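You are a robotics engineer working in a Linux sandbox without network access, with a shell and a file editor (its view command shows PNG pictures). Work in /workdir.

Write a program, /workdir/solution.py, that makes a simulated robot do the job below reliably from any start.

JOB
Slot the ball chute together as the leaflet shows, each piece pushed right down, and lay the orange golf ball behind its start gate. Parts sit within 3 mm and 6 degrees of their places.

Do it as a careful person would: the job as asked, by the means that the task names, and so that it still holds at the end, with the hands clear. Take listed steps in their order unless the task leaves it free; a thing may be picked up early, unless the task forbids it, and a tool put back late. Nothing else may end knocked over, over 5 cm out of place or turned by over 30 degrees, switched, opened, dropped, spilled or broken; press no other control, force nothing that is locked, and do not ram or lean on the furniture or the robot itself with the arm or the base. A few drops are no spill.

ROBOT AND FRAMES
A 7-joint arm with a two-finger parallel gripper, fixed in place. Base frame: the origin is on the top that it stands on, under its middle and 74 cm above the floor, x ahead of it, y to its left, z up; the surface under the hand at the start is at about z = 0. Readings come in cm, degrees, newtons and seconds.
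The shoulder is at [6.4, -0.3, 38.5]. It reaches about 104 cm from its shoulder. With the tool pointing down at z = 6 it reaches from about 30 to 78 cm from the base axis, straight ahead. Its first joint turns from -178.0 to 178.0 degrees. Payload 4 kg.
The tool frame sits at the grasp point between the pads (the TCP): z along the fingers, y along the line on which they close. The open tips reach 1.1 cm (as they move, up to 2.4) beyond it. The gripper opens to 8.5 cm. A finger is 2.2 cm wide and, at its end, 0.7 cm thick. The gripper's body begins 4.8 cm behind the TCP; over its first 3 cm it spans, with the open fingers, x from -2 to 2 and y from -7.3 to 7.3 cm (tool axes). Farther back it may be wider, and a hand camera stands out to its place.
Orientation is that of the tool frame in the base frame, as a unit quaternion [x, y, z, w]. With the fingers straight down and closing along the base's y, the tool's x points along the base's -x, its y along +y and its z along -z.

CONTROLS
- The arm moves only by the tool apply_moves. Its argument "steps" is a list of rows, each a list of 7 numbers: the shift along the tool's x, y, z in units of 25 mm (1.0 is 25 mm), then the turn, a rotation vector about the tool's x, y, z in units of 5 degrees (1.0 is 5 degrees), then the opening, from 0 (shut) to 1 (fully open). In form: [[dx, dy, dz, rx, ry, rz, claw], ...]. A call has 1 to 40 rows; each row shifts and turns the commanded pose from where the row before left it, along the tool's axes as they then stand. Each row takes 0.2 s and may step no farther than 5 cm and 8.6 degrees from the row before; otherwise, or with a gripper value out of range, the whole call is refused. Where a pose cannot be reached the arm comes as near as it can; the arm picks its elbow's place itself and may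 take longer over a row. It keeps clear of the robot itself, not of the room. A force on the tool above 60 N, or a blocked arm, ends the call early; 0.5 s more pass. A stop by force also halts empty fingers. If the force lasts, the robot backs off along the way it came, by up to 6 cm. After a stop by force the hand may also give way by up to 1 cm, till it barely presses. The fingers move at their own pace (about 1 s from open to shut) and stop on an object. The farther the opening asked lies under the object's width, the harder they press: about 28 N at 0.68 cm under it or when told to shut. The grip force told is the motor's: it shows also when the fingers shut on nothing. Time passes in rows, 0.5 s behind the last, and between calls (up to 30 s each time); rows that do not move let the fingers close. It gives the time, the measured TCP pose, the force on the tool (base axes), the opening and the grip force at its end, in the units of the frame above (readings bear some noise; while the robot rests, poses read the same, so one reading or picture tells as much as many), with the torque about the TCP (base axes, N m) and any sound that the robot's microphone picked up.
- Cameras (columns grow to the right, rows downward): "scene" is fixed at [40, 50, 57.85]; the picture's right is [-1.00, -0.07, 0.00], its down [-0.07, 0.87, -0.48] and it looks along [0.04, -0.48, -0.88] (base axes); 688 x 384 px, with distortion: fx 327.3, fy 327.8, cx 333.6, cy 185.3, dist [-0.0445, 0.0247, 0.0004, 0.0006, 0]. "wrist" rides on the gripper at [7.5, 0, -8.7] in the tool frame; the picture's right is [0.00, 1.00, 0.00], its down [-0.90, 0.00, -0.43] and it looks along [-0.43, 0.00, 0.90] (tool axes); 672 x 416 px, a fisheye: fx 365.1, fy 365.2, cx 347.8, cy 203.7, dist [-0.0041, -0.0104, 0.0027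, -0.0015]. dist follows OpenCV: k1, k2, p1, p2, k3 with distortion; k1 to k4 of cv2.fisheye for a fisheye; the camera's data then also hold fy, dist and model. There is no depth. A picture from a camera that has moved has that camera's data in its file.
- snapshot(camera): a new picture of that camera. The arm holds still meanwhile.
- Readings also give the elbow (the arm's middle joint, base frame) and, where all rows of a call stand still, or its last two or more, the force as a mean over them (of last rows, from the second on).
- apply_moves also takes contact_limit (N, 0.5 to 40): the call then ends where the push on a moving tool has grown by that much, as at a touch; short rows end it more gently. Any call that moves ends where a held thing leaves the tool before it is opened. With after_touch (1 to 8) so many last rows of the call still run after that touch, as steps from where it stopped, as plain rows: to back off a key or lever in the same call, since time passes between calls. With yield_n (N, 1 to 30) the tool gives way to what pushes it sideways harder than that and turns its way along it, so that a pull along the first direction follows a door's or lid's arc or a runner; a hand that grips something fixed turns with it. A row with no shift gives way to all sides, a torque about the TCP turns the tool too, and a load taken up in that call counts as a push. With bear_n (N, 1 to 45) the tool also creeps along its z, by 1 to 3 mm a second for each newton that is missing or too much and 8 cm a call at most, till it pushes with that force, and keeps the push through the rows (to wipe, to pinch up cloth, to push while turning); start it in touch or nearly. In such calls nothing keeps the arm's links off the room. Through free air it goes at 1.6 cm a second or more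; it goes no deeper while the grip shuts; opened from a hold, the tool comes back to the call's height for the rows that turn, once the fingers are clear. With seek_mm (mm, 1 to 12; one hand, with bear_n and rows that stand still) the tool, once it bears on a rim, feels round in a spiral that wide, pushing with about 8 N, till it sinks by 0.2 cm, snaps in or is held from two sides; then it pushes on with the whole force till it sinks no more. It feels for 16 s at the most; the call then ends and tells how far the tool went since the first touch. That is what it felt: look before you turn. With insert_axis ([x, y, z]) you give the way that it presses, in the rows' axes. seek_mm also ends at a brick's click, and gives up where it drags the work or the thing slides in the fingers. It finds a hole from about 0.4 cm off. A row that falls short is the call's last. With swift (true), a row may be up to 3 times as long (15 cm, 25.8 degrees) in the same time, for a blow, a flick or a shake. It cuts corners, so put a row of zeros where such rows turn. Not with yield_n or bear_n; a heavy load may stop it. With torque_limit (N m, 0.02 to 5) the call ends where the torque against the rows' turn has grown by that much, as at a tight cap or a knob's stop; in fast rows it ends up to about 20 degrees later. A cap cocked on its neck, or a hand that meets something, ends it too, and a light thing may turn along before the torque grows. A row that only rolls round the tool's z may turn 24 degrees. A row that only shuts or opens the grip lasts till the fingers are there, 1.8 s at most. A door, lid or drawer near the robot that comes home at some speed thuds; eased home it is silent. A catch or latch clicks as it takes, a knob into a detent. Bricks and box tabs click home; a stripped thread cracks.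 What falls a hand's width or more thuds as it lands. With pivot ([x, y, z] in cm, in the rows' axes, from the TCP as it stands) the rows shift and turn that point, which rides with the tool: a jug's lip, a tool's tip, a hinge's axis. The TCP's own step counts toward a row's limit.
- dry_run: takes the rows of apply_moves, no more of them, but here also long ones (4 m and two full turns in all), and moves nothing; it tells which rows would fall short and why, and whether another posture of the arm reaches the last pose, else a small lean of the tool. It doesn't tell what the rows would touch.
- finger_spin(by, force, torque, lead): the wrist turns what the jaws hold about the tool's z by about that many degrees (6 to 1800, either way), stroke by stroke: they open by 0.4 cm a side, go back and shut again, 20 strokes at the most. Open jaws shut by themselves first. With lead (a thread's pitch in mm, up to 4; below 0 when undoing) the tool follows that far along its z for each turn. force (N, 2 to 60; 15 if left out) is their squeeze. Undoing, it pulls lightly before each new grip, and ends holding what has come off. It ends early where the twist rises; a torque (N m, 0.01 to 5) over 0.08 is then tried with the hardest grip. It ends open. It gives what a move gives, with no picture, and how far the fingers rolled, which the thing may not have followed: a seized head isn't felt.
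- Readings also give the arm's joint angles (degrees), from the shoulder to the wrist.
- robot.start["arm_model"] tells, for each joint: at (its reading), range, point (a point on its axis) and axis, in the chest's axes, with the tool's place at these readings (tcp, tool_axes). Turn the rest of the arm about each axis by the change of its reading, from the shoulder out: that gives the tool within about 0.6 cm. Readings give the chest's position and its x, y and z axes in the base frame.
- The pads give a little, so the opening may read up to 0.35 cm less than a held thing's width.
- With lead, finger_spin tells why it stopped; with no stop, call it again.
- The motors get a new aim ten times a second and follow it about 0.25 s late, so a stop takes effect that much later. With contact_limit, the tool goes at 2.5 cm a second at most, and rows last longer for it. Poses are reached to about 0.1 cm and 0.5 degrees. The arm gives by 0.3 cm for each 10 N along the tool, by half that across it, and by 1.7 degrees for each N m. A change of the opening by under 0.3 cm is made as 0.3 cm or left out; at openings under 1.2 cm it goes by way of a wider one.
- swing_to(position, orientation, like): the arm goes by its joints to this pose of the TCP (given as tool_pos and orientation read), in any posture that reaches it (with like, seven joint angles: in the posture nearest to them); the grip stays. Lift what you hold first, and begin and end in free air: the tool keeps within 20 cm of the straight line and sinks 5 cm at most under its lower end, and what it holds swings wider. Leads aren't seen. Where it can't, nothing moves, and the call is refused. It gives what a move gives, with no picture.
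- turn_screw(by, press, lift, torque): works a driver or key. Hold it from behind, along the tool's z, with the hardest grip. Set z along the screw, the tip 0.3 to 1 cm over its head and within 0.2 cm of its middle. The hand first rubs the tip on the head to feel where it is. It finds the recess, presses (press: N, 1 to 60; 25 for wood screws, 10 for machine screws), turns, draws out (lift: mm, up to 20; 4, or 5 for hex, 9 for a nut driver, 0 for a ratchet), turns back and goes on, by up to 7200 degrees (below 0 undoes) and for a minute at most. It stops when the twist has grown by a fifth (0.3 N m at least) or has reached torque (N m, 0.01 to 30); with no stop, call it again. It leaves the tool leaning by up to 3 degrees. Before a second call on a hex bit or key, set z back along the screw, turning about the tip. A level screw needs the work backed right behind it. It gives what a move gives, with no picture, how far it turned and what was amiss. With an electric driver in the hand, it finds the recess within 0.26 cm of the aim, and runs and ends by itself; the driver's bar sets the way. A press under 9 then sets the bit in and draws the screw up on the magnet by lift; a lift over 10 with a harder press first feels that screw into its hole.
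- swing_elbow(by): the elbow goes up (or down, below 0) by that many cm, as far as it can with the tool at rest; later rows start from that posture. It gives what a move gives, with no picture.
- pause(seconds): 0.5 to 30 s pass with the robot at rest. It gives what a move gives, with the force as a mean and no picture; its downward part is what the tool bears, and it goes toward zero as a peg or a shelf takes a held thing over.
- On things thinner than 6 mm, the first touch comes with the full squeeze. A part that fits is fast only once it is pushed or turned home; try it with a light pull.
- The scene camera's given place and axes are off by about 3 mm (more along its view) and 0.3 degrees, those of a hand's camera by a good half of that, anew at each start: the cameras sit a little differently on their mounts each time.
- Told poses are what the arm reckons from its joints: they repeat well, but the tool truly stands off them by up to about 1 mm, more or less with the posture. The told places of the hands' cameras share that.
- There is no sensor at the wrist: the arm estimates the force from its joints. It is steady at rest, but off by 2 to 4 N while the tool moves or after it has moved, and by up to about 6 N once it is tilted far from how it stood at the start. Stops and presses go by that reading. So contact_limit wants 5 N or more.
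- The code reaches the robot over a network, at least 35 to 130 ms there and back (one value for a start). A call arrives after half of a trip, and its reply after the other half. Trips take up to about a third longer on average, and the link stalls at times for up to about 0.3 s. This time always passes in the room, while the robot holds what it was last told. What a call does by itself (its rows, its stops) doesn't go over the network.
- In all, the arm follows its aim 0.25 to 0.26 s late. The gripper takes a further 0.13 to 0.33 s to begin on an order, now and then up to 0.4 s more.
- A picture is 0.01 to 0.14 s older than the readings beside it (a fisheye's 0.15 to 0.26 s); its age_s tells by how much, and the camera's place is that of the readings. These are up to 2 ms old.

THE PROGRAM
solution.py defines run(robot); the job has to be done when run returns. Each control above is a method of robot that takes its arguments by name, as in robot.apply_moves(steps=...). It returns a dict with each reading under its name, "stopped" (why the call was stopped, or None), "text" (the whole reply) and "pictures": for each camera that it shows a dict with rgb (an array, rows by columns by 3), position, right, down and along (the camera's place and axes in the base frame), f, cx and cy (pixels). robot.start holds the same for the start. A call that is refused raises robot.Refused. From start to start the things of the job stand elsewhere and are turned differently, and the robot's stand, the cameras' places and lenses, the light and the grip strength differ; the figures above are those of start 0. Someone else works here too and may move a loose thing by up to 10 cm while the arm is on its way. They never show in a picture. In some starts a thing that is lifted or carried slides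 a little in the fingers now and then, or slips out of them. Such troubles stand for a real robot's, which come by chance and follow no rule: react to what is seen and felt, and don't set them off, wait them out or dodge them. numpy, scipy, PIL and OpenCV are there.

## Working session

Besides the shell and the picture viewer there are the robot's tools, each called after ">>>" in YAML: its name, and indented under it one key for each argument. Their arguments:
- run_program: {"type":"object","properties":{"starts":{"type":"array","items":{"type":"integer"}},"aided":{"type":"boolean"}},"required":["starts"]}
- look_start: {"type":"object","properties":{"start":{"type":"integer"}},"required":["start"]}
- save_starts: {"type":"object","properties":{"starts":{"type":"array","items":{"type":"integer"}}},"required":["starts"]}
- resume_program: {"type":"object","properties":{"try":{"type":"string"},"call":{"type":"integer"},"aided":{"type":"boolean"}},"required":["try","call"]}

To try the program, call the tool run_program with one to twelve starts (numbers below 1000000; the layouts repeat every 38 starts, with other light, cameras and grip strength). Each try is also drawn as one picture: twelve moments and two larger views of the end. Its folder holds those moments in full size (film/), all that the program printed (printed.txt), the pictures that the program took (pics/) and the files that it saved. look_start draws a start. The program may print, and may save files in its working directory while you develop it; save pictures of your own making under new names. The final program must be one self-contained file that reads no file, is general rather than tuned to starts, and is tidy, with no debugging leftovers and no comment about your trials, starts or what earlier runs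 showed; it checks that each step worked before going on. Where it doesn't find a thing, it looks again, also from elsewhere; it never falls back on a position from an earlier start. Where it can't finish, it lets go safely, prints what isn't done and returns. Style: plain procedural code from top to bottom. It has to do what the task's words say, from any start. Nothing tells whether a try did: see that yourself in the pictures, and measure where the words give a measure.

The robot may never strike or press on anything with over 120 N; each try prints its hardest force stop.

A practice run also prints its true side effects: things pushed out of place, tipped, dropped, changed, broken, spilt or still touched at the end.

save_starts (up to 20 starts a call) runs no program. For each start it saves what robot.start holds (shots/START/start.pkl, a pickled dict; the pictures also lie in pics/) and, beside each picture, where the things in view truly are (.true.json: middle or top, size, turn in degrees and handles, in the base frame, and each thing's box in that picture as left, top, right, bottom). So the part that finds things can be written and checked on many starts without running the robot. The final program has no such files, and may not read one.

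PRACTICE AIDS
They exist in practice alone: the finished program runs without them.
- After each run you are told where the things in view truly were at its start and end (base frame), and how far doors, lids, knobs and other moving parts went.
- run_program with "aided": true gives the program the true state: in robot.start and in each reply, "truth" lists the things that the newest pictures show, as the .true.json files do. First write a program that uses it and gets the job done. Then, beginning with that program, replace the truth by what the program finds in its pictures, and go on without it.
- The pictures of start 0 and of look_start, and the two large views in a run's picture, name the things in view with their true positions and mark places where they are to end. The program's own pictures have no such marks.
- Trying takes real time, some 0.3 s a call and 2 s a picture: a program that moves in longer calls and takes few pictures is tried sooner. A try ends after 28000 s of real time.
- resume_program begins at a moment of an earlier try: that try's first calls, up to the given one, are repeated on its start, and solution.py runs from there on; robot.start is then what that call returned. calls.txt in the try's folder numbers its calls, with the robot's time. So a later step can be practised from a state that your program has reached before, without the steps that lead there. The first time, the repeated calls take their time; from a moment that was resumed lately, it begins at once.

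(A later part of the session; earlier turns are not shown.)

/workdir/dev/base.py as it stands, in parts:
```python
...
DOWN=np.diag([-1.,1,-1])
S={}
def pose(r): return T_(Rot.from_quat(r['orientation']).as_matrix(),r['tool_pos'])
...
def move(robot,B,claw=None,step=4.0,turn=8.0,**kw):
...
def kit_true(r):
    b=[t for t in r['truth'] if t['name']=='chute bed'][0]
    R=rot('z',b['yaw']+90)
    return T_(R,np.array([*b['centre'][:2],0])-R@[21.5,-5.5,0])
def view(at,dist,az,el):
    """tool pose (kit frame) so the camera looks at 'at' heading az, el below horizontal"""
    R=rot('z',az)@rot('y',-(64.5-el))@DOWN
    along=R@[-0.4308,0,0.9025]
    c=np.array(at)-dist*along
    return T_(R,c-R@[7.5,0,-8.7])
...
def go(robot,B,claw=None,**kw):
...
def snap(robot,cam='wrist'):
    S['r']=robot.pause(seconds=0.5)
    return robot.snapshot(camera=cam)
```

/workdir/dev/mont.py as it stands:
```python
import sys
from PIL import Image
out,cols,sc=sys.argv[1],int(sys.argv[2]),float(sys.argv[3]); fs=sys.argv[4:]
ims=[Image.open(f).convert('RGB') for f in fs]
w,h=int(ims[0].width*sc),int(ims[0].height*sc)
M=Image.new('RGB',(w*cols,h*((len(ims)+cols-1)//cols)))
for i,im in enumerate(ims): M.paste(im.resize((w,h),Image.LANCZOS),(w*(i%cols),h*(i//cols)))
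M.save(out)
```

View /tmp/b.png

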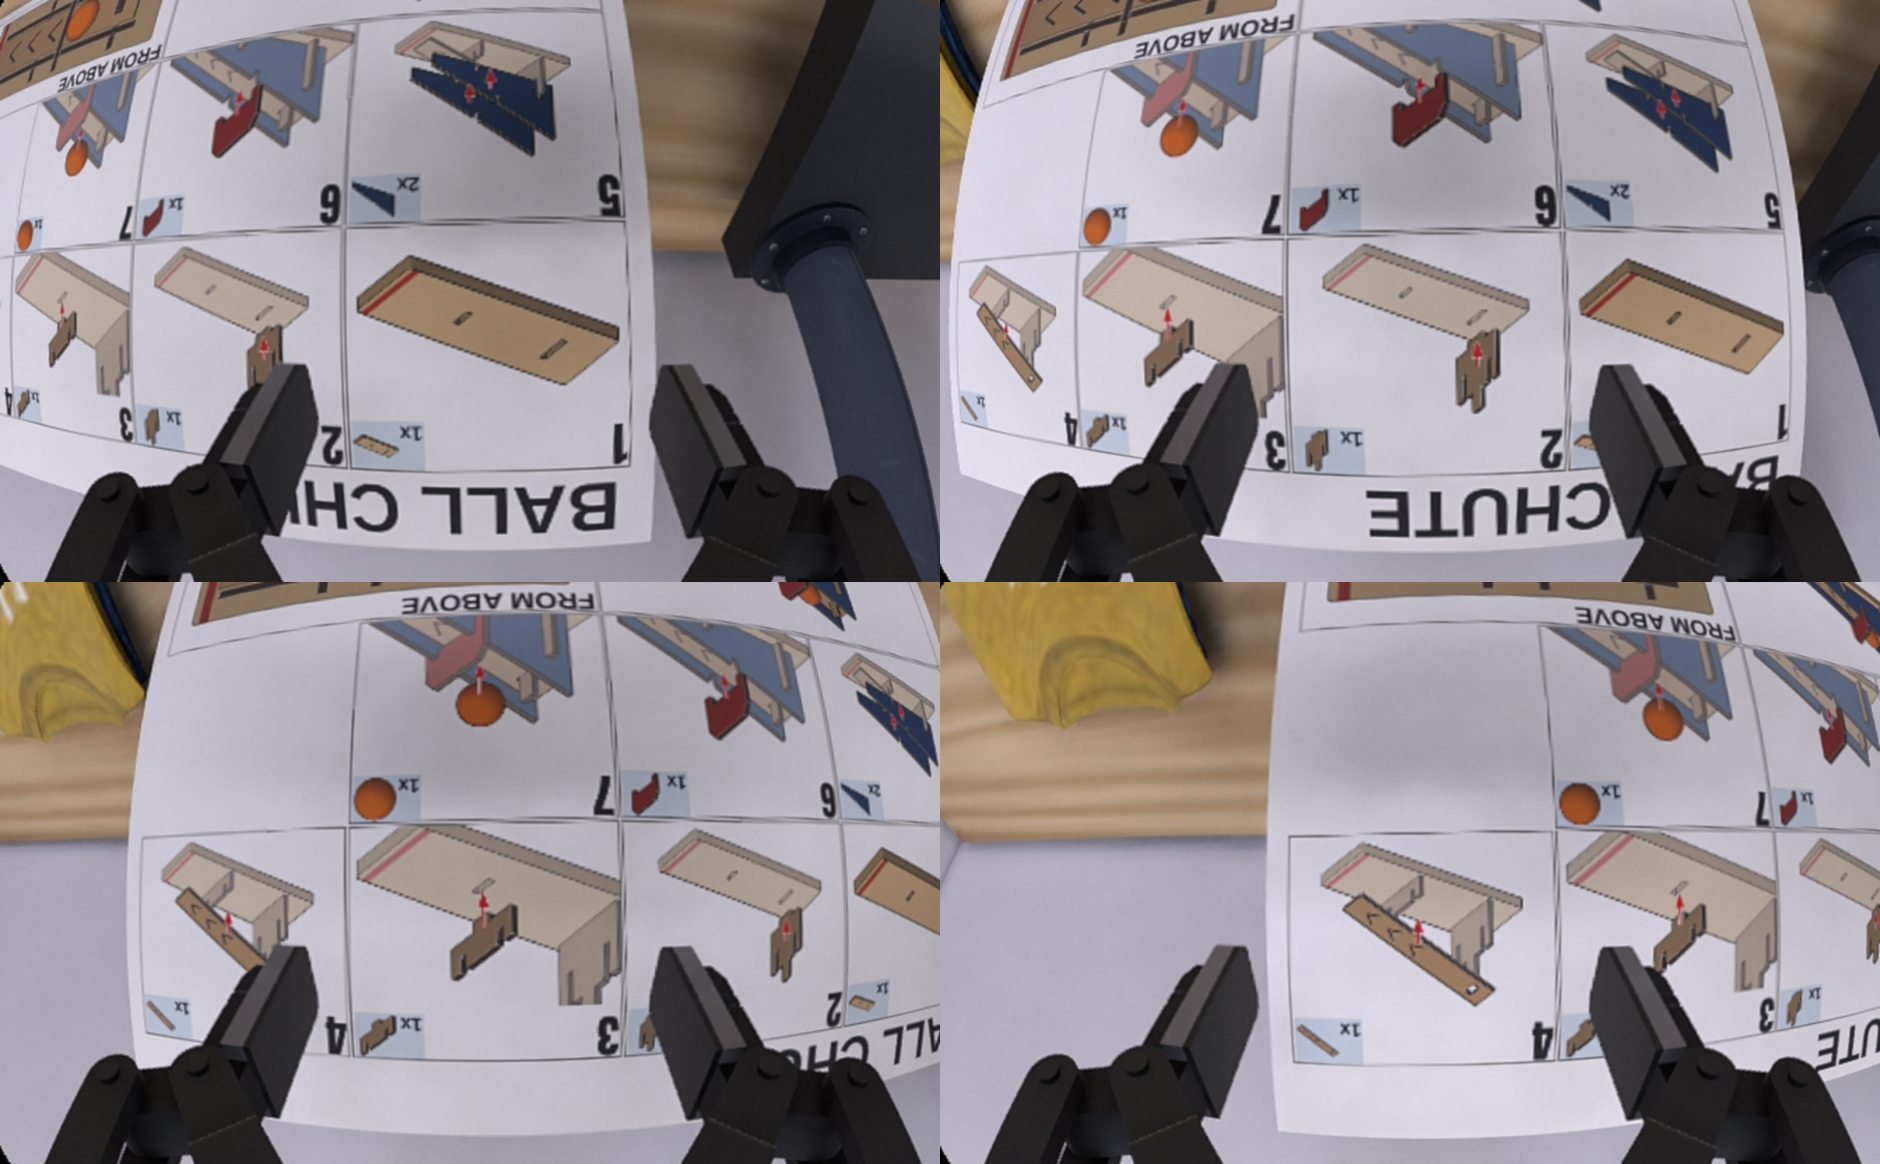

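View /tmp/c.png

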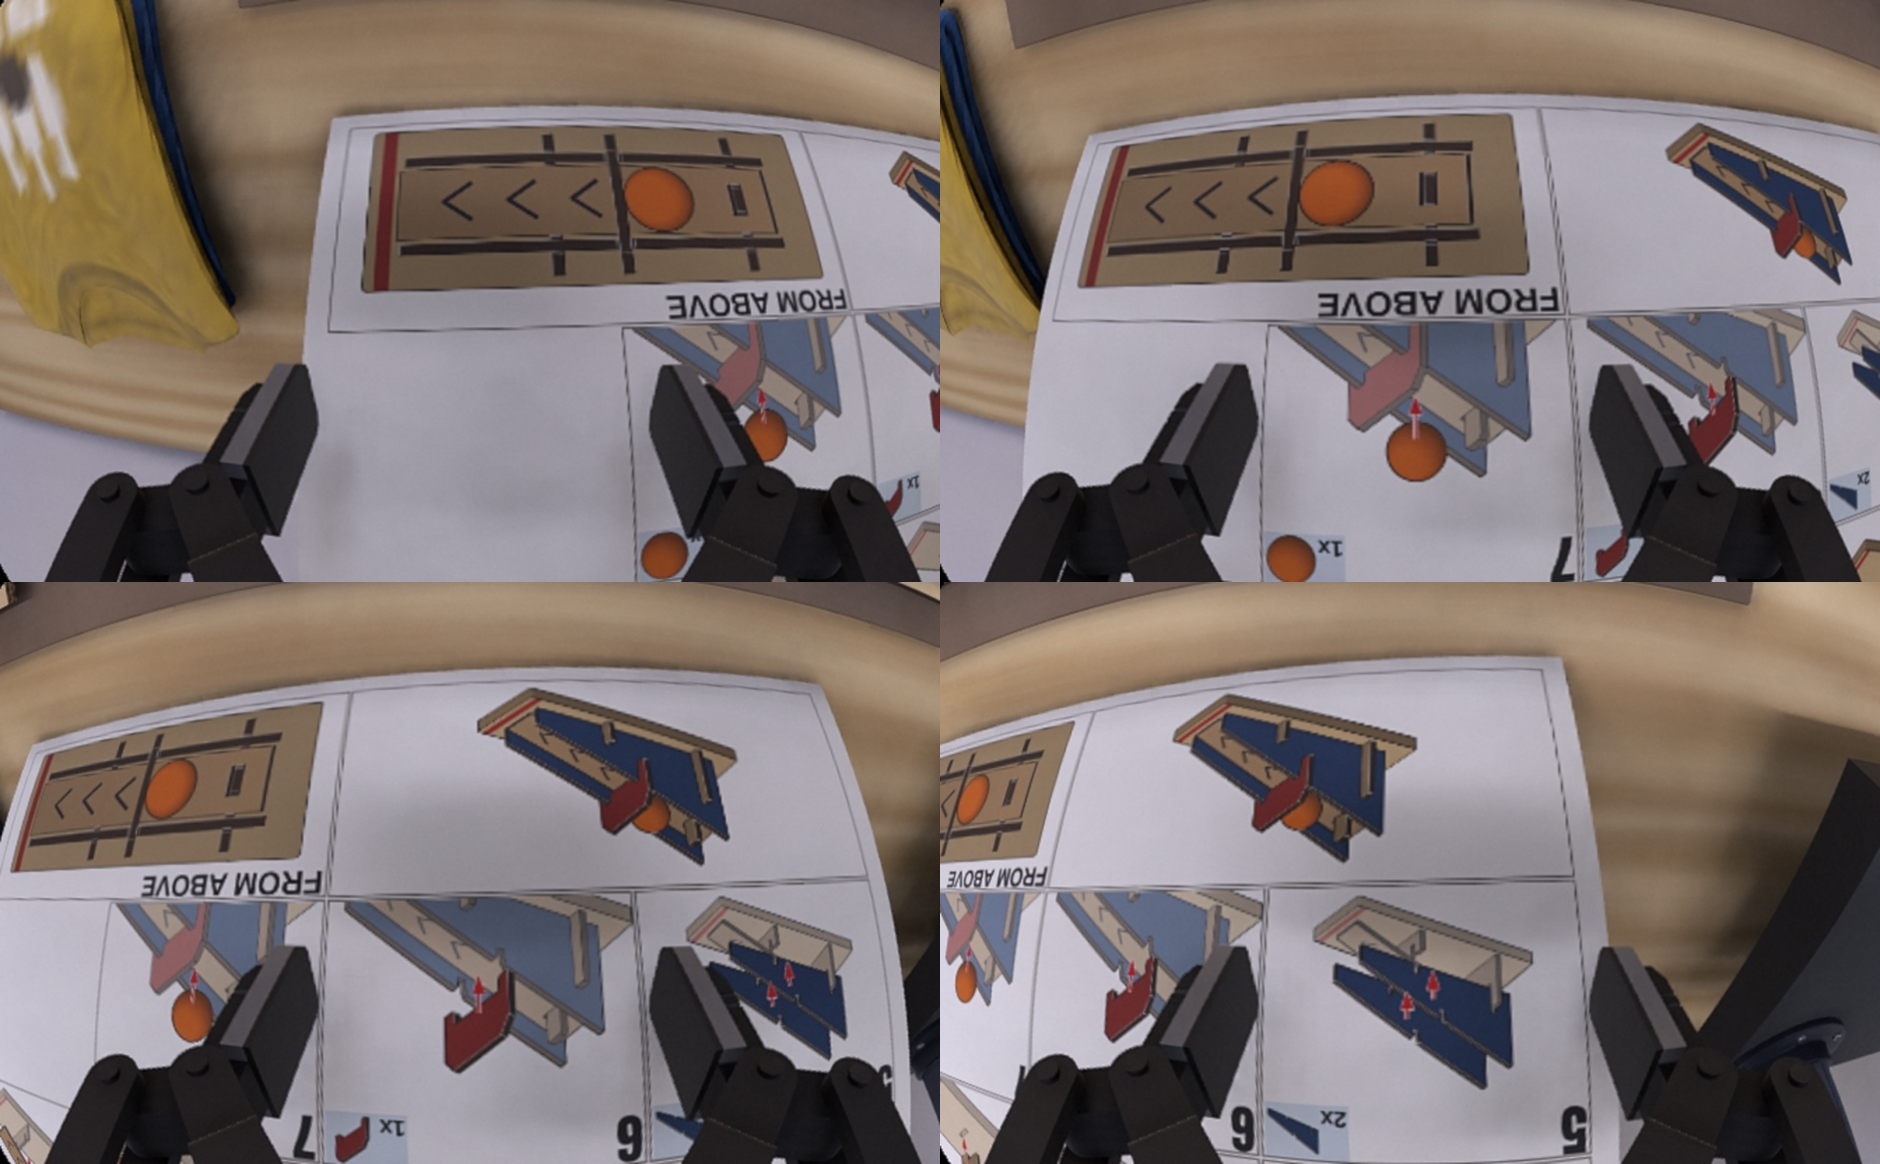

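```bash
cd /workdir; cat dev/base.py > solution.py; cat >> solution.py <<'E'
def run(robot):
    S['r']=robot.start; S['claw']=1.0
    K=kit_true(robot.start)
    A=pose(robot.start); A[2,3]=38; move(robot,A)
    V=[((0,-5,2),45,180,85),((-9,0,2.4),20,180,80),((3,0,2.4),20,180,80),((-18.5,0,5),20,180,40),((-18.5,-7,5),26,180,45),((-9,-14.5,7),20,180,40),((-3,-14.5,4),24,150,50),((3,-14.5,4),20,180,45),
       ((21.5,0,2.6),20,90,80),((21.5,-11,2.6),20,90,80),((3,-14.5,3),24,90,80),((-6,-14.5,3),28,90,70),((-21,-5.5,6),26,90,75),((-3,0,2.4),24,90,75),((-3,0,2.4),40,90,75)]
    out=[]
    for v in V:
        go(robot,K@view(*v)); r=snap(robot); out.append((r['pictures']['wrist'],pose(S['r'])))
    pickle.dump((K,out),open('views.pkl','wb'))
E
```

```text
(no output)
```

>>> run_program:
  starts: [16]
  aided: true

```text
start 16: the program ran to its end; ended at 46 s after 46 calls; force stops 0; side effects: none; picture: runs/005_start16/film.png
truly, at the start (base frame, cm): tall brace middle [40.0, 32.0, 6.8], turned -180.0 degrees; short brace middle [40.0, 38.0, 3.2], turned -180.0 degrees; chute bed middle [31.0, 62.5, 2.3], turned 0.0 degrees; chute side middle [31.0, 17.5, 6.3], turned 0.0 degrees; chute side middle [31.0, 22.5, 6.3], turned 0.0 degrees; start gate middle [40.0, 44.0, 3.9], turned -180.0 degrees; orange golf ball middle [40.0, 50.0, 4.0], turned 90.0 degrees; chute work board middle [31.0, 41.0, 1.3], turned 90.0 degrees; chute base middle [25.5, 41.0, 1.5], turned 90.0 degrees
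truly, at the end (base frame, cm): tall brace middle [40.0, 32.0, 6.8], turned -180.0 degrees; short brace middle [40.0, 38.0, 3.2], turned -180.0 degrees; chute bed middle [31.0, 62.5, 2.3], turned 0.0 degrees; chute side middle [31.0, 17.5, 6.3], turned 0.0 degrees; chute side middle [31.0, 22.5, 6.3], turned 0.0 degrees; start gate middle [40.0, 44.0, 3.9], turned -180.0 degrees; orange golf ball middle [40.0, 50.0, 4.0], turned 90.0 degrees; chute base middle [25.5, 41.0, 1.5], turned 90.0 degrees; chute work board middle [31.0, 41.0, 1.3], turned 90.0 degrees; ball chute leaflet middle [3.9, 45.5, 13.3], turned 93.0 degrees
move err [ 0.01 -0.05 -0.02] [ 0. -0. -0.] [27.8, 27.2, -12.6, 76.5, 5.9, 76.9, 139.7] [1.5, 1.8, 1.7] 8.53 []
move err [ 0.05 -0.04 -0.02] [ 0.05 -0.22  0.17] [47.2, 15.0, -4.6, 101.6, -15.2, 48.3, 47.0] [0.5, 2.6, 0.4] 8.53 []
move err [ 0.05 -0.05  0.05] [ 0.28  0.36 -0.29] [33.9, 38.2, -19.5, 134.5, -24.4, -3.1, 66.6] [-0.1, 2.8, 1.1] 8.53 []
move err [0.03 0.05 0.11] [-0.1  -0.31  0.15] [57.9, 40.7, -3.5, 116.4, -28.1, 10.8, 56.6] [-0.2, 3.0, 0.7] 8.53 []
move err [0.02 0.05 0.06] [0.02 0.18 0.08] [80.4, 46.1, 24.9, 107.3, -7.1, 51.2, 36.2] [0.8, 3.3, 0.0] 8.53 []
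move err [-0.   -0.01 -0.1 ] [ 0.08 -0.12 -0.01] [73.6, 43.2, 26.2, 96.7, -6.5, 59.1, 42.7] [0.5, 2.6, 0.5] 8.53 []
move err [0.01 0.04 0.  ] [ 0.08  0.08 -0.02] [67.6, 57.7, 25.0, 71.0, -5.9, 73.6, 42.7] [1.1, 3.0, 0.5] 8.53 []
move err [-0.01 -0.05  0.02] [-0.21 -0.24  0.28] [61.7, 61.4, 27.3, 57.0, -19.9, 80.5, 21.2] [1.4, 1.6, 0.3] 8.53 []
move err [0.   0.05 0.02] [0.03 0.12 0.16] [67.9, 68.6, 24.6, 47.1, -12.1, 83.1, 38.1] [-1.7, 2.2, 2.1] 8.53 []
move err [ 0.04  0.   -0.02] [ 0.42 -0.1   0.29] [100.3, 67.1, 47.0, 63.5, -32.5, 58.7, -61.8] [1.5, 1.8, 1.3] 8.53 []
move err [-0.11 -0.09 -0.07] [-0.1   0.13 -0.13] [88.4, 70.2, 46.8, 54.0, -32.9, 61.8, -55.0] [1.1, 1.2, 0.0] 8.53 []
move err [ 0.1  -0.01  0.04] [-0.1   0.13 -0.13] [86.8, 50.6, 45.2, 94.0, -32.1, 40.5, -32.7] [0.6, 2.4, 1.0] 8.53 []
move err [-0.05  0.   -0.04] [0.11 0.   0.12] [71.6, 42.5, 42.1, 96.2, -31.7, 49.4, -18.1] [1.2, 4.3, 0.6] 8.53 []
move err [-0.01  0.04 -0.05] [ 0.34 -0.06  0.03] [83.2, 21.7, 50.1, 133.7, -25.5, 25.2, -13.9] [0.7, 0.2, 0.2] 8.53 []
move err [ 0.07  0.12 -0.08] [ 0.11 -0.06  0.01] [99.1, 41.2, 44.3, 114.9, -34.9, 32.9, -34.5] [0.5, 2.1, -1.5] 8.53 []
move err [-0.08 -0.09  0.02] [-0.22 -0.17 -0.14] [99.0, 26.9, 50.5, 100.6, -14.7, 56.0, -45.1] [1.8, 1.7, 0.8] 8.53 []
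```

```bash
cd /workdir; ls runs/005_start16; F=$(ls runs/005_start16/pics/*wrist.png | tail -15); python3 dev/mont.py /tmp/a.png 3 1 $F
```

```text
calls.txt
film
film.png
pics
printed.txt
solution.py
views.pkl
```

View /tmp/a.png

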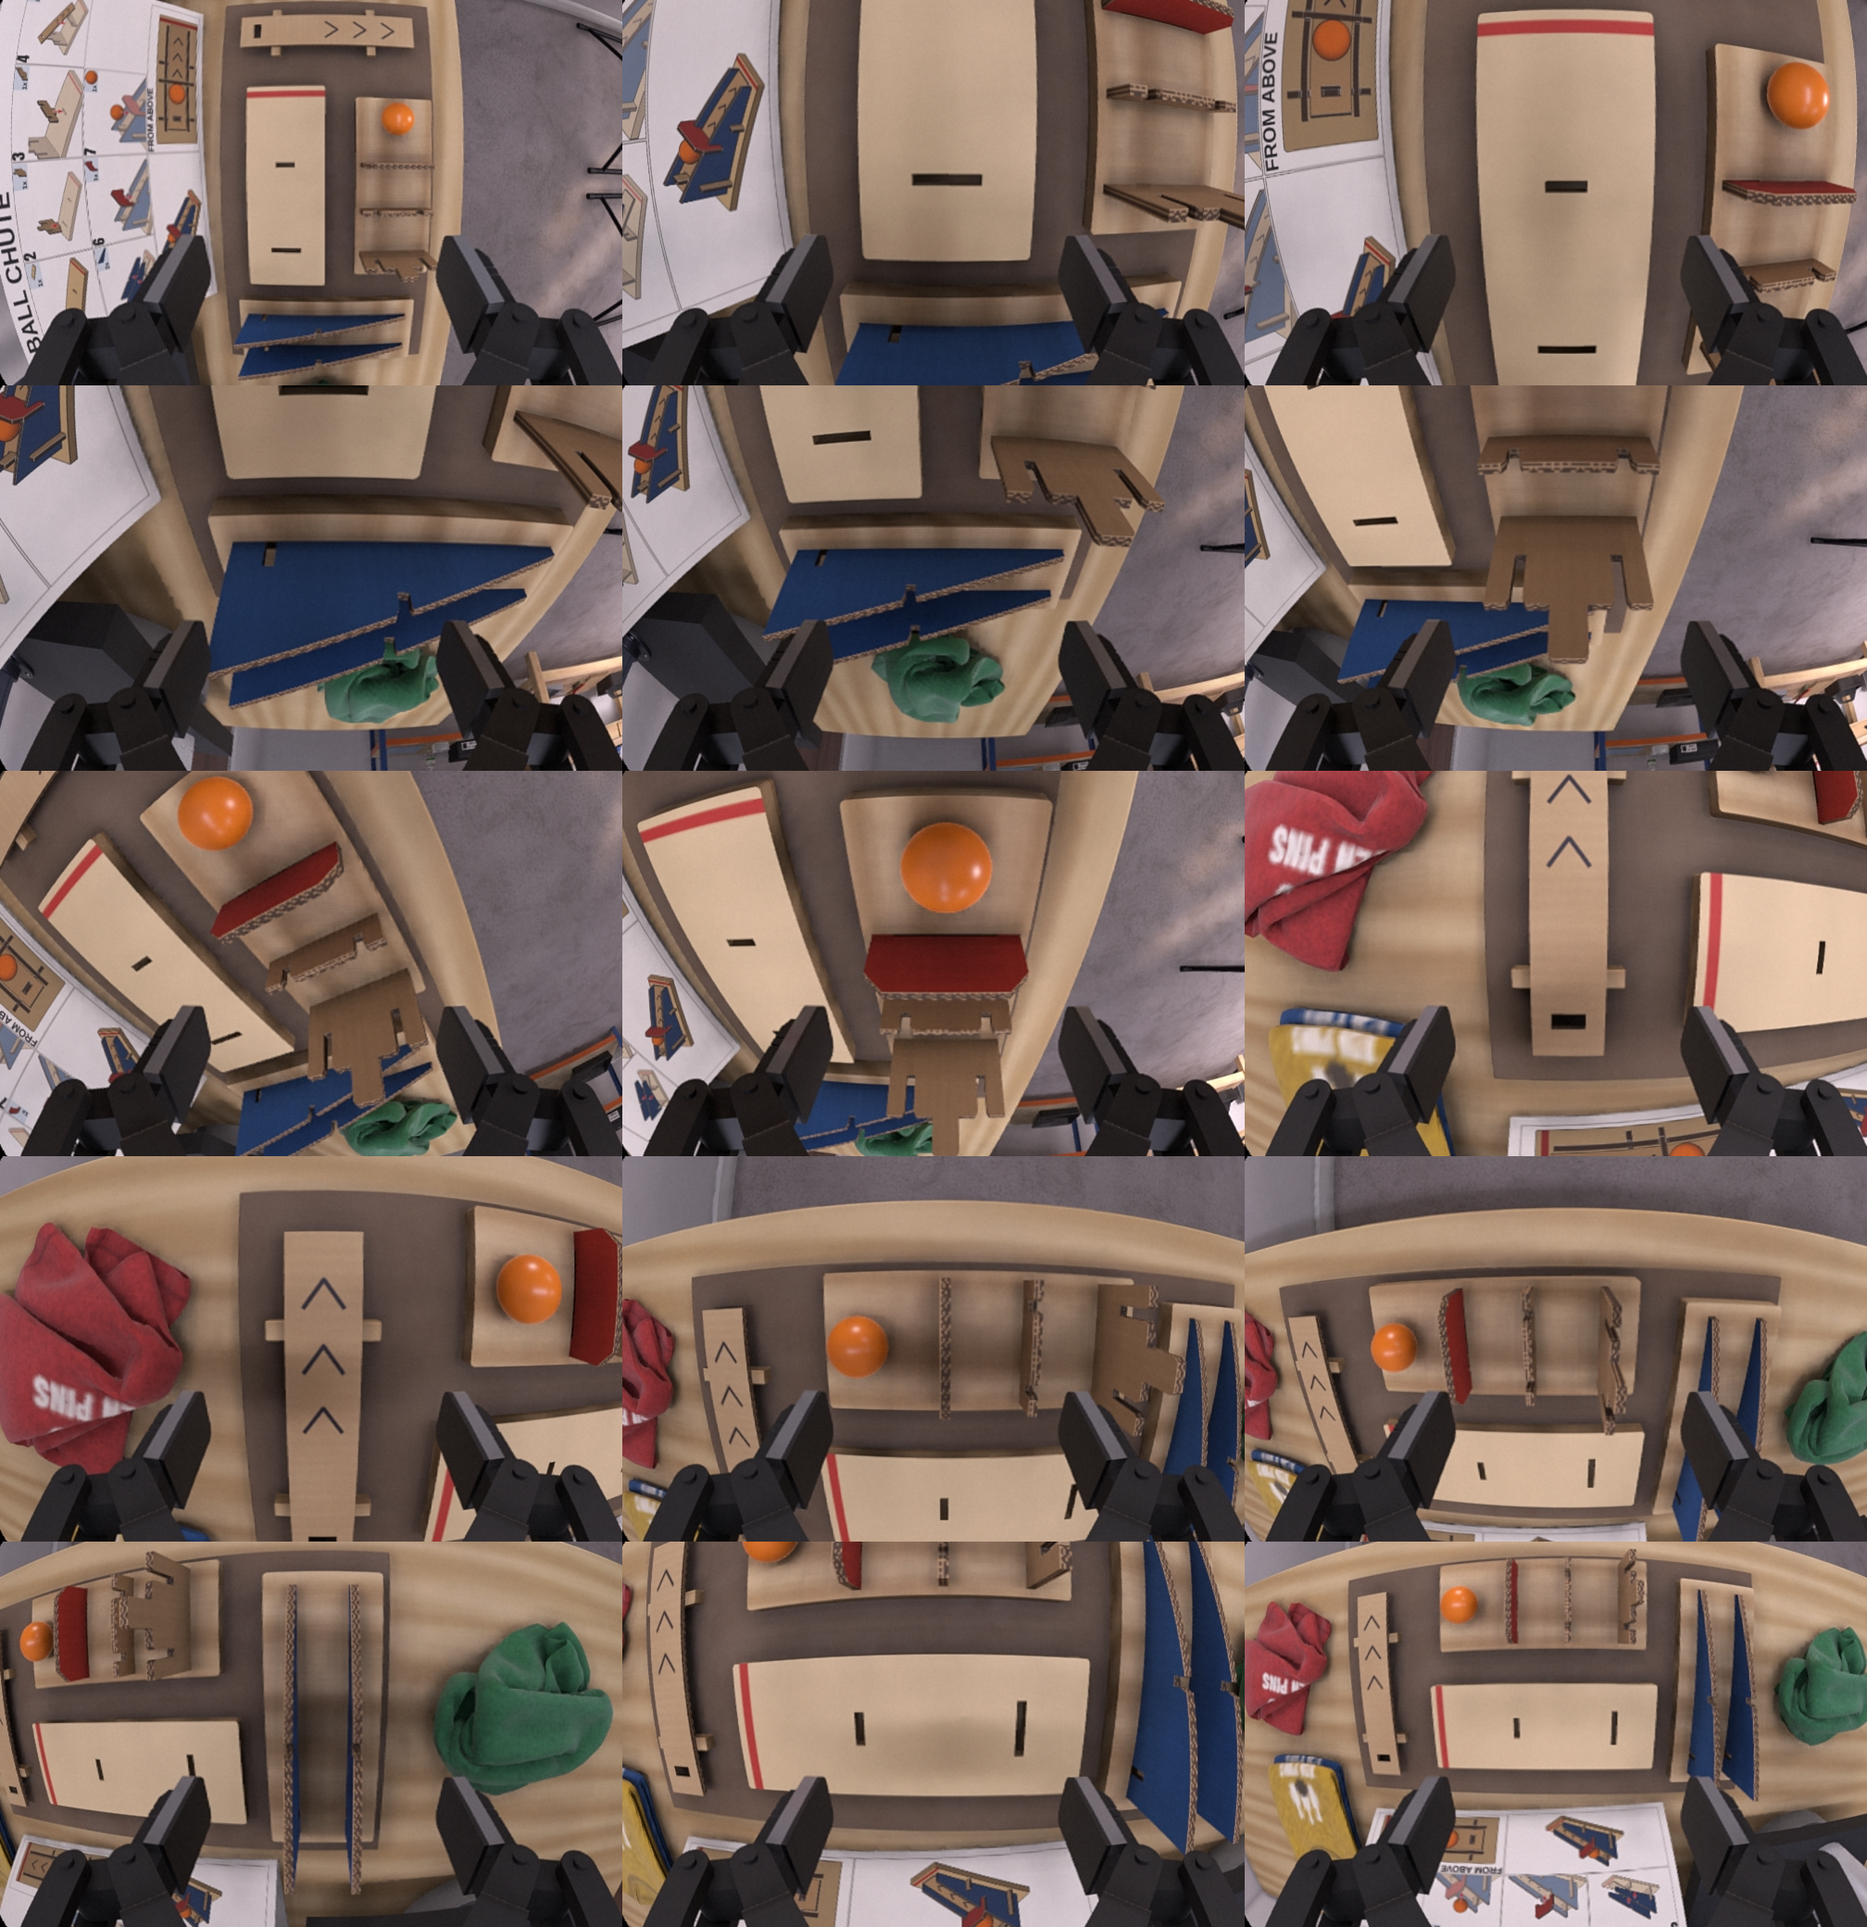

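```bash
cd /workdir; cat > dev/geo.py <<'E'
import numpy as np, cv2, pickle, json
from scipy.spatial.transform import Rotation as Rot
def T_(R=None,p=(0,0,0)):
    T=np.eye(4)
    if R is not None: T[:3,:3]=R
    T[:3,3]=p
    return T
def rot(ax,deg): return Rot.from_euler(ax,deg,degrees=True).as_matrix()
def app(T,P): return np.asarray(P,float)@T[:3,:3].T+T[:3,3]
def camT(p): return T_(Rot.from_matrix(np.array([p['right'],p['down'],p['along']]).T).as_matrix(),p['position'])
def projc(p,C):
    x,y,z=C[...,0],C[...,1],C[...,2]; k=p['dist']
    if p['model']=='fisheye':
        r=np.hypot(x,y)+1e-12; t=np.arctan2(r,z); t2=t*t
        s=t*(1+t2*(k[0]+t2*(k[1]+t2*(k[2]+t2*k[3]))))/r
        u,v=x*s,y*s
    else:
        x,y=x/z,y/z; r2=x*x+y*y; s=1+r2*(k[0]+r2*(k[1]+r2*k[4]))
        u=x*s+2*k[2]*x*y+k[3]*(r2+2*x*x); v=y*s+k[2]*(r2+2*y*y)+2*k[3]*x*y
    return np.stack([p['f']*u+p['cx'],p['fy']*v+p['cy']],-1)
def proj(p,P,D=np.eye(4)): return projc(p,app(np.linalg.inv(camT(p)@D),P))
def rect(p,T,o,a,b,ra,rb,sc=50,D=np.eye(4),grid=True,gain=1.0):
    A,B=np.meshgrid(np.arange(ra[0],ra[1],1/sc),np.arange(rb[1],rb[0],-1/sc))
    P=np.array(o)+A[...,None]*np.array(a)+B[...,None]*np.array(b)
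    uv=proj(p,app(T,P),D).astype(np.float32)
    im=cv2.remap(np.ascontiguousarray(p['rgb']),uv[...,0],uv[...,1],cv2.INTER_CUBIC)
    im=np.clip(im*gain,0,255).astype(np.uint8)
    if grid:
        for i in range(int(np.ceil(ra[0])),int(ra[1])+1):
            x=int(round((i-ra[0])*sc)); cv2.putText(im,str(i),(x-6,12),0,0.4,(0,255,0))
            for j in range(int(np.ceil(rb[0])),int(rb[1])+1):
                y=int(round((rb[1]-j)*sc)); cv2.drawMarker(im,(x,y),(0,255,255),0,5)
                if i==int(np.ceil(ra[0])): cv2.putText(im,str(j),(2,y+4),0,0.4,(0,255,0))
    return im
def save(f,im): cv2.imwrite(f,im[...,::-1])
def loadpic(f):
    p=json.load(open(f.replace('.png','.json'))); p={k:(np.array(v) if isinstance(v,list) else v) for k,v in p.items()}
    p['rgb']=np.ascontiguousarray(cv2.imread(f)[...,::-1]); return p
def stack(ims,axis=0):
    o=1-axis; m=max(i.shape[o] for i in ims)
    return np.concatenate([np.pad(i,[(0,m-i.shape[0]) if o==0 else (0,0),(0,m-i.shape[1]) if o==1 else (0,0),(0,0)]) for i in ims],axis)
E
cat > t2.py <<'E'
import sys; sys.path.insert(0,'dev')
from geo import *
K,V=pickle.load(open('runs/005_start16/views.pkl','rb'))
X,Y,Z=np.eye(3)
a=rect(V[13][0],K,(0,0,2.4),X,Y,(-15,15),(-6.5,6.5))
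b=rect(V[3][0],K,(-18.2,0,0),Y,Z,(-19,8),(0,13),gain=1.4)
save('/tmp/a.png',stack([a,b]))
a=rect(V[5][0],K,(-8.7,-14.5,0),Y,Z,(-6,6),(0,14),gain=1.4)
b=rect(V[5][0],K,(-2.7,-14.5,0),Y,Z,(-6,6),(0,7),gain=1.4)
c=rect(V[7][0],K,(3.3,-14.5,0),Y,Z,(-6,6),(1,8),gain=1.4)
d=rect(V[8][0],K,(21.5,-5.5,2.6),Y,-X,(-13,13),(-3,3))
e=rect(V[9][0],K,(21.5,-5.5,2.6),Y,-X,(-13,13),(-3,3))
save('/tmp/b.png',stack([stack([a,stack([b,c])],1),d,e]))
E
python3 t2.py
```

```text
(no output)
```

View /tmp/a.png

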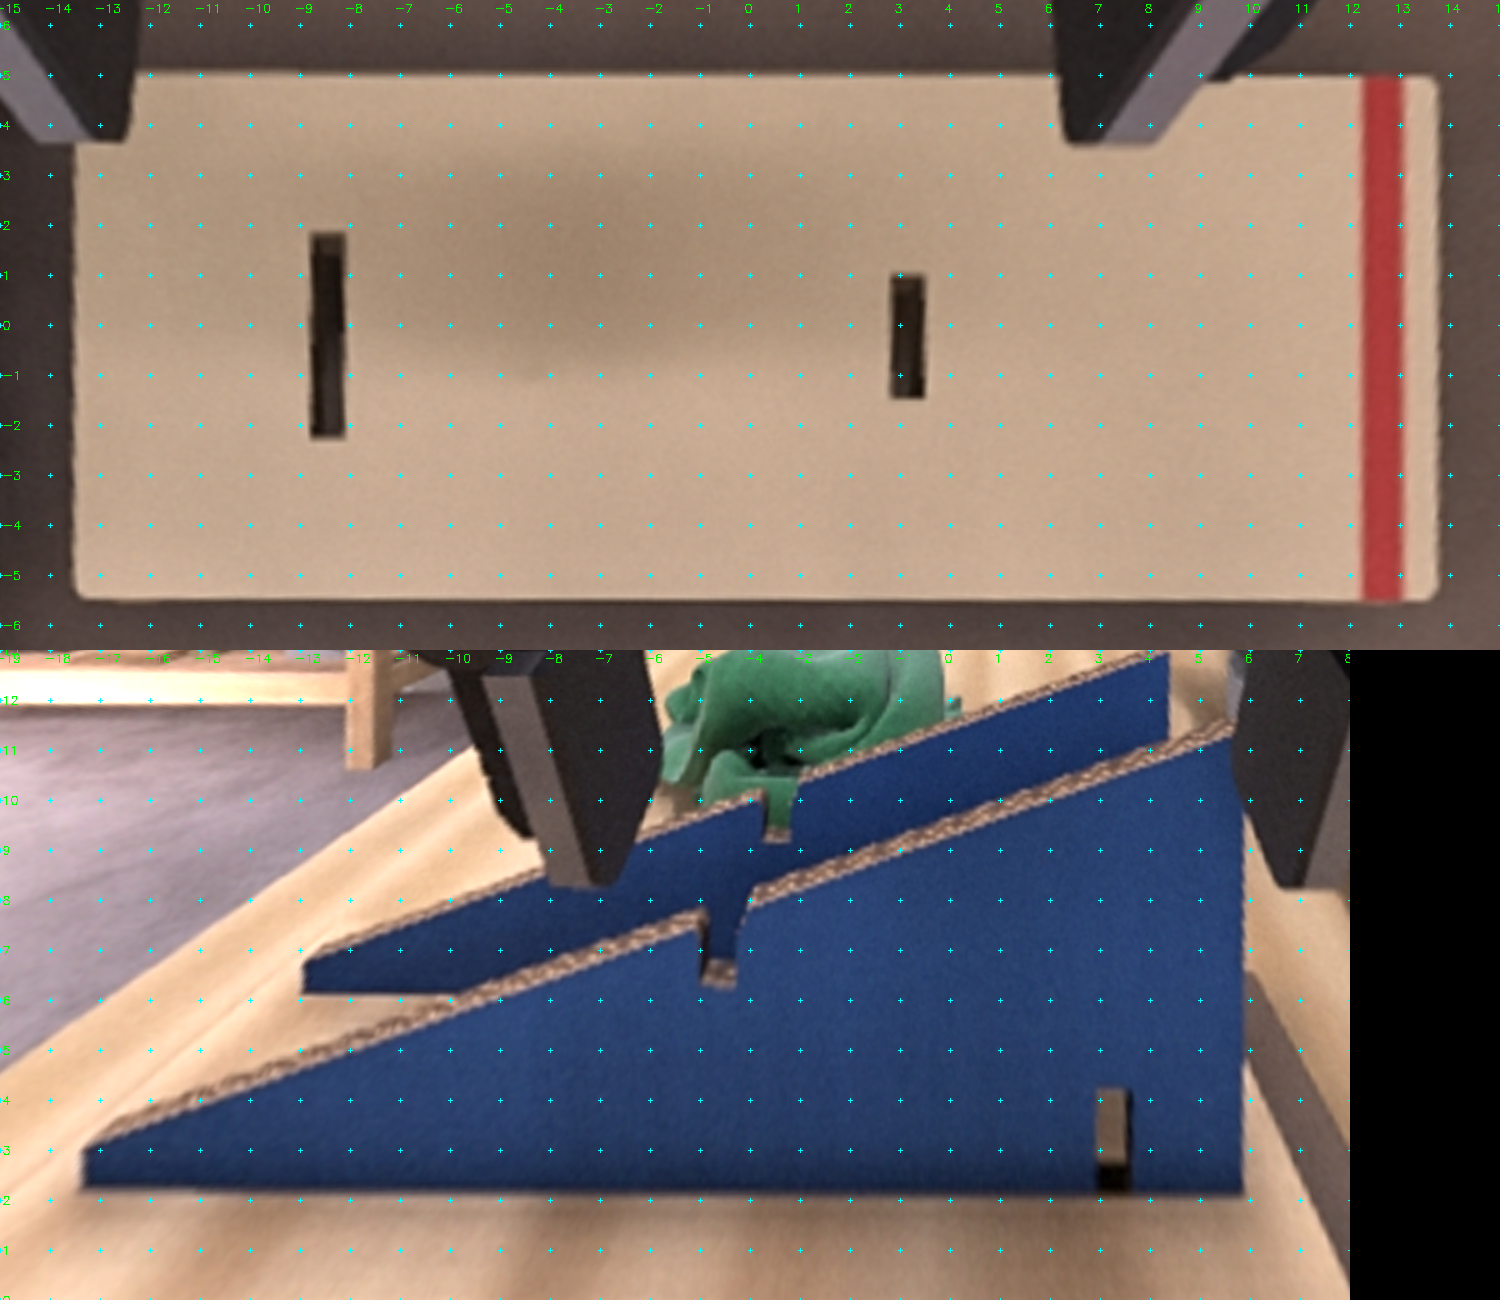

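View /tmp/b.png

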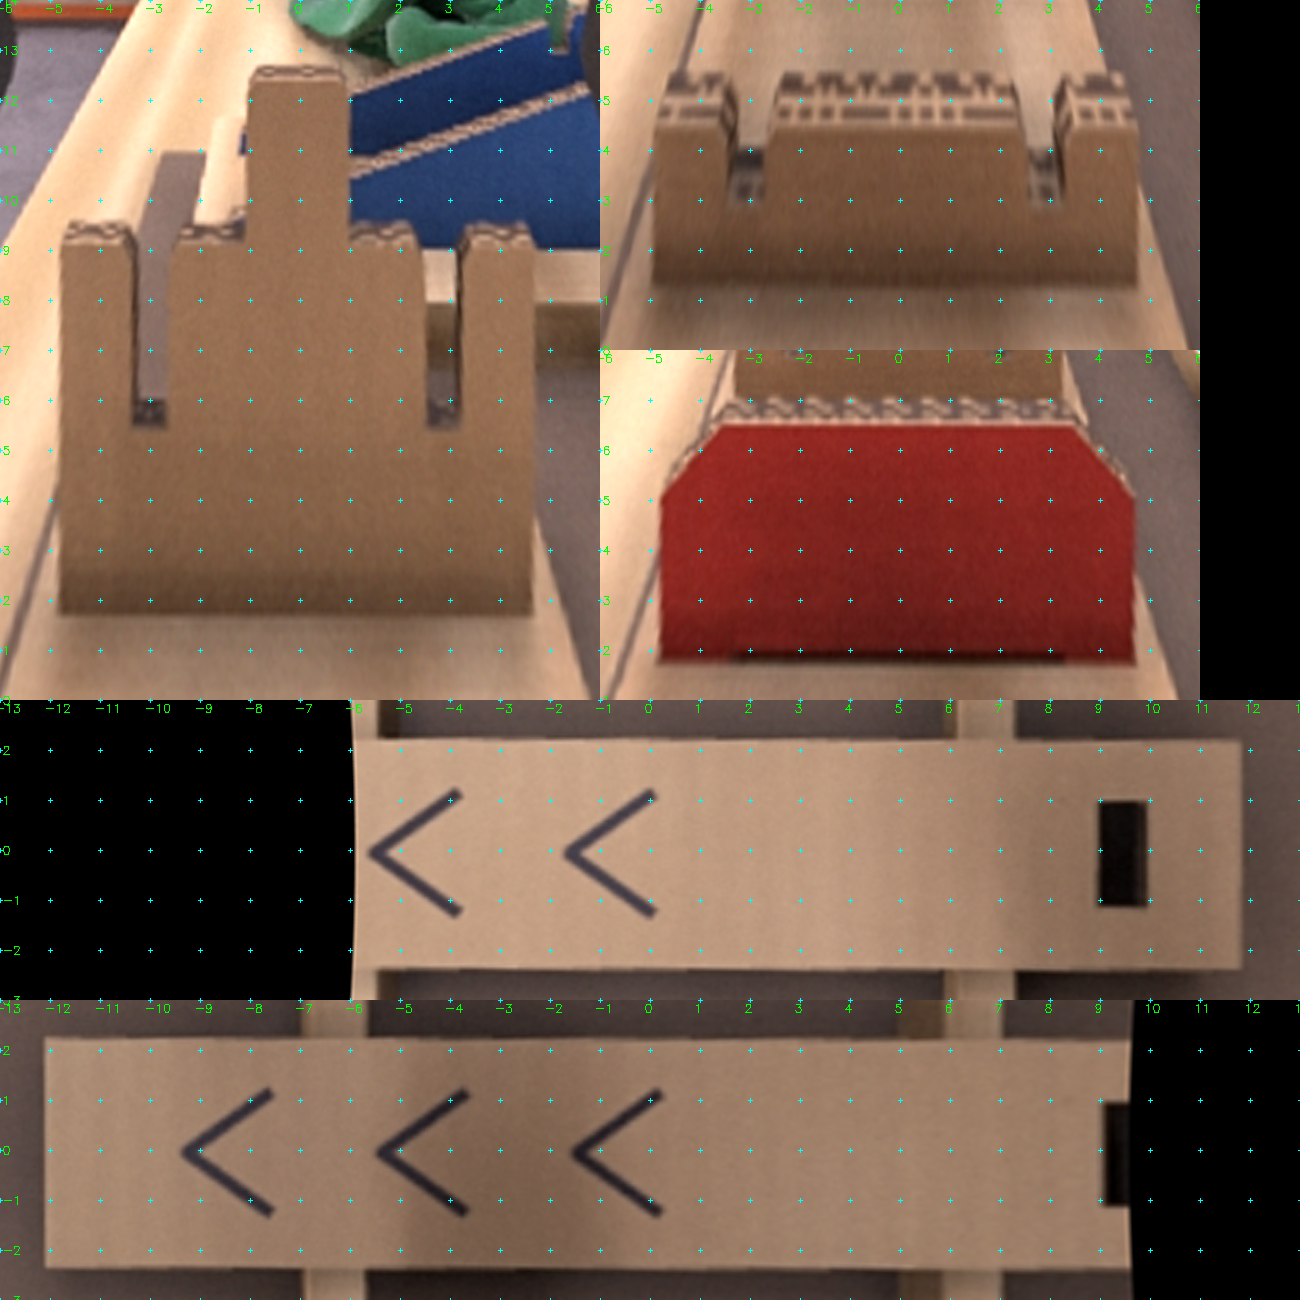

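```bash
cd /workdir; cat dev/base.py > solution.py; cat >> solution.py <<'E'
def grip(robot,c):
    S['claw']=c
    S['r']=robot.apply_moves(steps=[[0,0,0,0,0,0,c]]*2)
    print('grip',S['r']['opening'],S['r']['gripper_force'],S['r']['contact_force'],S['r']['time'])
def run(robot):
    S['r']=robot.start; S['claw']=0.35
    K=kit_true(robot.start)
    A=pose(robot.start); A[2,3]=38; move(robot,A)
    G=rot('z',90)@DOWN
    out=[]
    for n,p in enumerate([(-9,-14.5,10),(-3,-14.5,5.2),(3,-14.5,6),(-18.5,-2,8)]):
        B=K@T_(G,np.array(p)+[0,0,7]); go(robot,B)
        if n==0:
            for i in range(6): move(robot,B)
            for i in range(3):
                S['r']=robot.apply_moves(steps=[[0,0,0,0,0,0,0.35]]); print(S['r']['tool_pos'],S['r']['orientation'])
            for i in range(8):
                S['r']=robot.apply_moves(steps=[[0.01,0,0,0,0,0,0.35]]); print(S['r']['tool_pos'],S['r']['orientation'])
        out.append((snap(robot)['pictures']['wrist'],pose(S['r'])))
        P=K@T_(G,p); move(robot,P,step=1.5); move(robot,P); move(robot,P)
        grip(robot,0)
        out.append((snap(robot)['pictures']['wrist'],pose(S['r'])))
        P=pose(S['r'])
        U=P.copy(); U[2,3]+=3; move(robot,U,step=0.5)
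        print(S['r']['text'])
        U2=P.copy(); U2[2,3]=30; move(robot,U2)
        out.append((snap(robot)['pictures']['wrist'],pose(S['r'])))
        go(robot,K@T_(rot('x',40)@rot('z',180)@DOWN,(10,7,45)))
        r=snap(robot,'scene'); out.append((r['pictures']['scene'],pose(S['r'])))
        go(robot,U2); move(robot,U); move(robot,U); move(robot,U)
        move(robot,P,step=0.3,contact_limit=8); print(S['r']['text'])
        grip(robot,0.35); move(robot,K@T_(G,(*p[:2],20)))
    pickle.dump((K,out),open('views.pkl','wb'))
E
```

```text
(no output)
```

>>> run_program:
  starts: [1]
  aided: true

```text
start 1: the program ran to its end; ended at 141 s after 112 calls; force stops 0; side effects: none; picture: runs/006_start1/film.png
truly, at the start (base frame, cm): tall brace middle [40.0, 42.0, 6.8], turned -180.0 degrees; short brace middle [40.0, 48.0, 3.2], turned -180.0 degrees; chute bed middle [31.0, 72.5, 2.3], turned 0.0 degrees; chute side middle [31.0, 27.5, 6.3], turned 0.0 degrees; chute side middle [31.0, 32.5, 6.3], turned 0.0 degrees; start gate middle [40.0, 54.0, 3.9], turned -180.0 degrees; orange golf ball middle [40.0, 60.0, 4.0], turned 90.0 degrees; chute work board middle [31.0, 51.0, 1.3], turned 90.0 degrees; chute base middle [25.5, 51.0, 1.5], turned 90.0 degrees; ball chute leaflet middle [1.9, 53.1, 13.3], turned 92.0 degrees
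truly, at the end (base frame, cm): tall brace middle [40.0, 42.0, 6.8], turned -180.0 degrees; short brace middle [40.0, 48.0, 3.2], turned -180.0 degrees; chute bed middle [31.0, 72.5, 2.3], turned 0.0 degrees; chute side middle [31.0, 27.5, 6.3], turned 0.0 degrees; chute side middle [31.1, 32.5, 6.3], turned 0.0 degrees; start gate middle [39.9, 54.0, 3.9], turned 180.0 degrees; orange golf ball middle [40.0, 60.0, 4.0], turned 90.0 degrees; chute work board middle [31.0, 51.0, 1.3], turned 90.0 degrees; chute base middle [25.5, 51.0, 1.5], turned 90.0 degrees; green long-sleeved shirt middle [31.9, 9.9, 2.6], its own corners (two of the hem, then the upper outer ends) [[36.5, 10.5, 0.3], [37.0, 6.1, 0.1], [29.4, 3.8, 1.6], [24.0, 13.5, 0.4]], the middle of its top edge [28.6, 0.1, 0.2], 17% lying open; ball chute leaflet middle [1.9, 53.1, 13.3], turned 92.0 degrees
56.5, -8.0, 68.9, -53.3] [0.0, -0.5, 0.3] 2.99 []
move err [-0.07 -0.07 -0.03] [ 0.23 -0.    0.11] [62.2, 34.0, 8.0, 116.9, -9.4, 29.6, -47.4] [0.8, 0.9, 0.8] 2.99 []
move err [0.01 0.05 0.13] [-0.11 -0.23  0.11] [59.8, 44.0, 5.1, 118.0, -11.4, 18.6, -45.4] [1.3, -0.7, 2.0] 2.99 []
move err [-0.03 -0.05 -0.07] [0.11 0.34 0.11] [60.5, 43.7, 5.5, 118.3, -11.3, 18.2, -45.8] [0.4, -0.8, 0.9] 2.99 []
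move err [-0.03 -0.05 -0.07] [0.11 0.34 0.11] [60.5, 43.7, 5.5, 118.3, -11.3, 18.3, -45.8] [0.5, -0.8, 0.7] 2.99 []
grip 0.64 28.2 [1.3, -0.2, 0.7] 119.1
move err [ 0.04 -0.01  0.02] [-0.11  0.    0.  ] [60.9, 39.5, 6.5, 117.7, -10.6, 23.5, -46.1] [1.3, -0.1, -0.1] 0.64 []
time: 122.0
tool_pos: [27.53, 32.47, 11.06]
orientation: [1.0, 0.0, -0.001, 0.001]
contact_force: [1.3, -0.1, -0.1]
wrist_torque: [-0.01, 0.2, 0.04]
opening: 0.64
gripper_force: 27.7
joint angles: [60.9, 39.5, 6.5, 117.7, -10.6, 23.5, -46.1]
elbow: [19.49, 23.1, 70.88]
joints allow a turn about the tool's z of: [180.0, -300.0]
chest position: [-0.03, 0.0, 38.49]
chest axes: [[1.0, 0.0, 0.0], [0.0, 1.0, 0.0], [0.0, 0.0, 1.0]]
move err [-0.09  0.03  0.06] [ 0.11  0.11 -0.  ] [65.1, 17.6, 11.3, 106.8, -4.2, 55.9, -51.9] [0.9, -0.4, 0.5] 0.64 []
move err [-1.69  0.94  0.32] [-1.9   1.89  5.44] [59.6, 60.7, -15.1, 12.7, -25.8, 118.1, 5.2] [2.1, -1.2, 1.4] 0.64 []
move err [ 0.04 -0.05  0.09] [0.11 0.   0.11] [61.0, 17.8, 6.2, 106.4, -2.5, 55.8, -53.7] [0.8, 1.4, 1.8] 0.64 []
move err [0.03 0.06 0.08] [ 0.11 -0.11 -0.  ] [58.4, 39.5, 3.2, 117.8, -5.7, 22.9, -50.6] [0.5, 0.0, 1.4] 0.64 []
move err [ 0.05 -0.1   0.04] [ 0.11 -0.11 -0.  ] [58.5, 39.5, 3.3, 117.6, -5.7, 23.2, -50.7] [-0.7, -0.3, -0.3] 0.64 []
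move err [-0.05  0.02 -0.09] [ 0.11 -0.11 -0.  ] [58.5, 39.2, 3.2, 117.9, -5.7, 23.1, -50.7] [1.0, -0.2, 0.8] 0.64 []
move err [ 0.09 -0.02 -0.03] [0.   0.46 0.  ] [58.6, 43.6, 3.1, 118.1, -6.0, 18.3, -50.7] [-0.8, 2.2, 3.6] 0.64 []
time: 138.5
tool_pos: [27.58, 32.48, 8.11]
orientation: [1.0, 0.0, 0.003, 0.0]
contact_force: [-0.8, 2.2, 3.6]
wrist_torque: [0.25, 0.16, 0.04]
opening: 0.64
gripper_force: 27.7
joint angles: [58.6, 43.6, 3.1, 118.1, -6.0, 18.3, -50.7]
elbow: [21.59, 24.51, 68.9]
joints allow a turn about the tool's z of: [180.0, -300.0]
chest position: [-0.03, 0.0, 38.49]
chest axes: [[1.0, 0.0, 0.0], [0.0, 1.0, 0.0], [0.0, 0.0, 1.0]]
grip 2.99 0.1 [0.4, -0.3, 1.1] 140.1
move err [-0.06 -0.03 -0.05] [-0.34  0.11 -0.  ] [60.8, 27.7, 5.8, 114.2, -4.0, 38.5, -52.5] [0.9, -0.7, -0.3] 2.99 []
```

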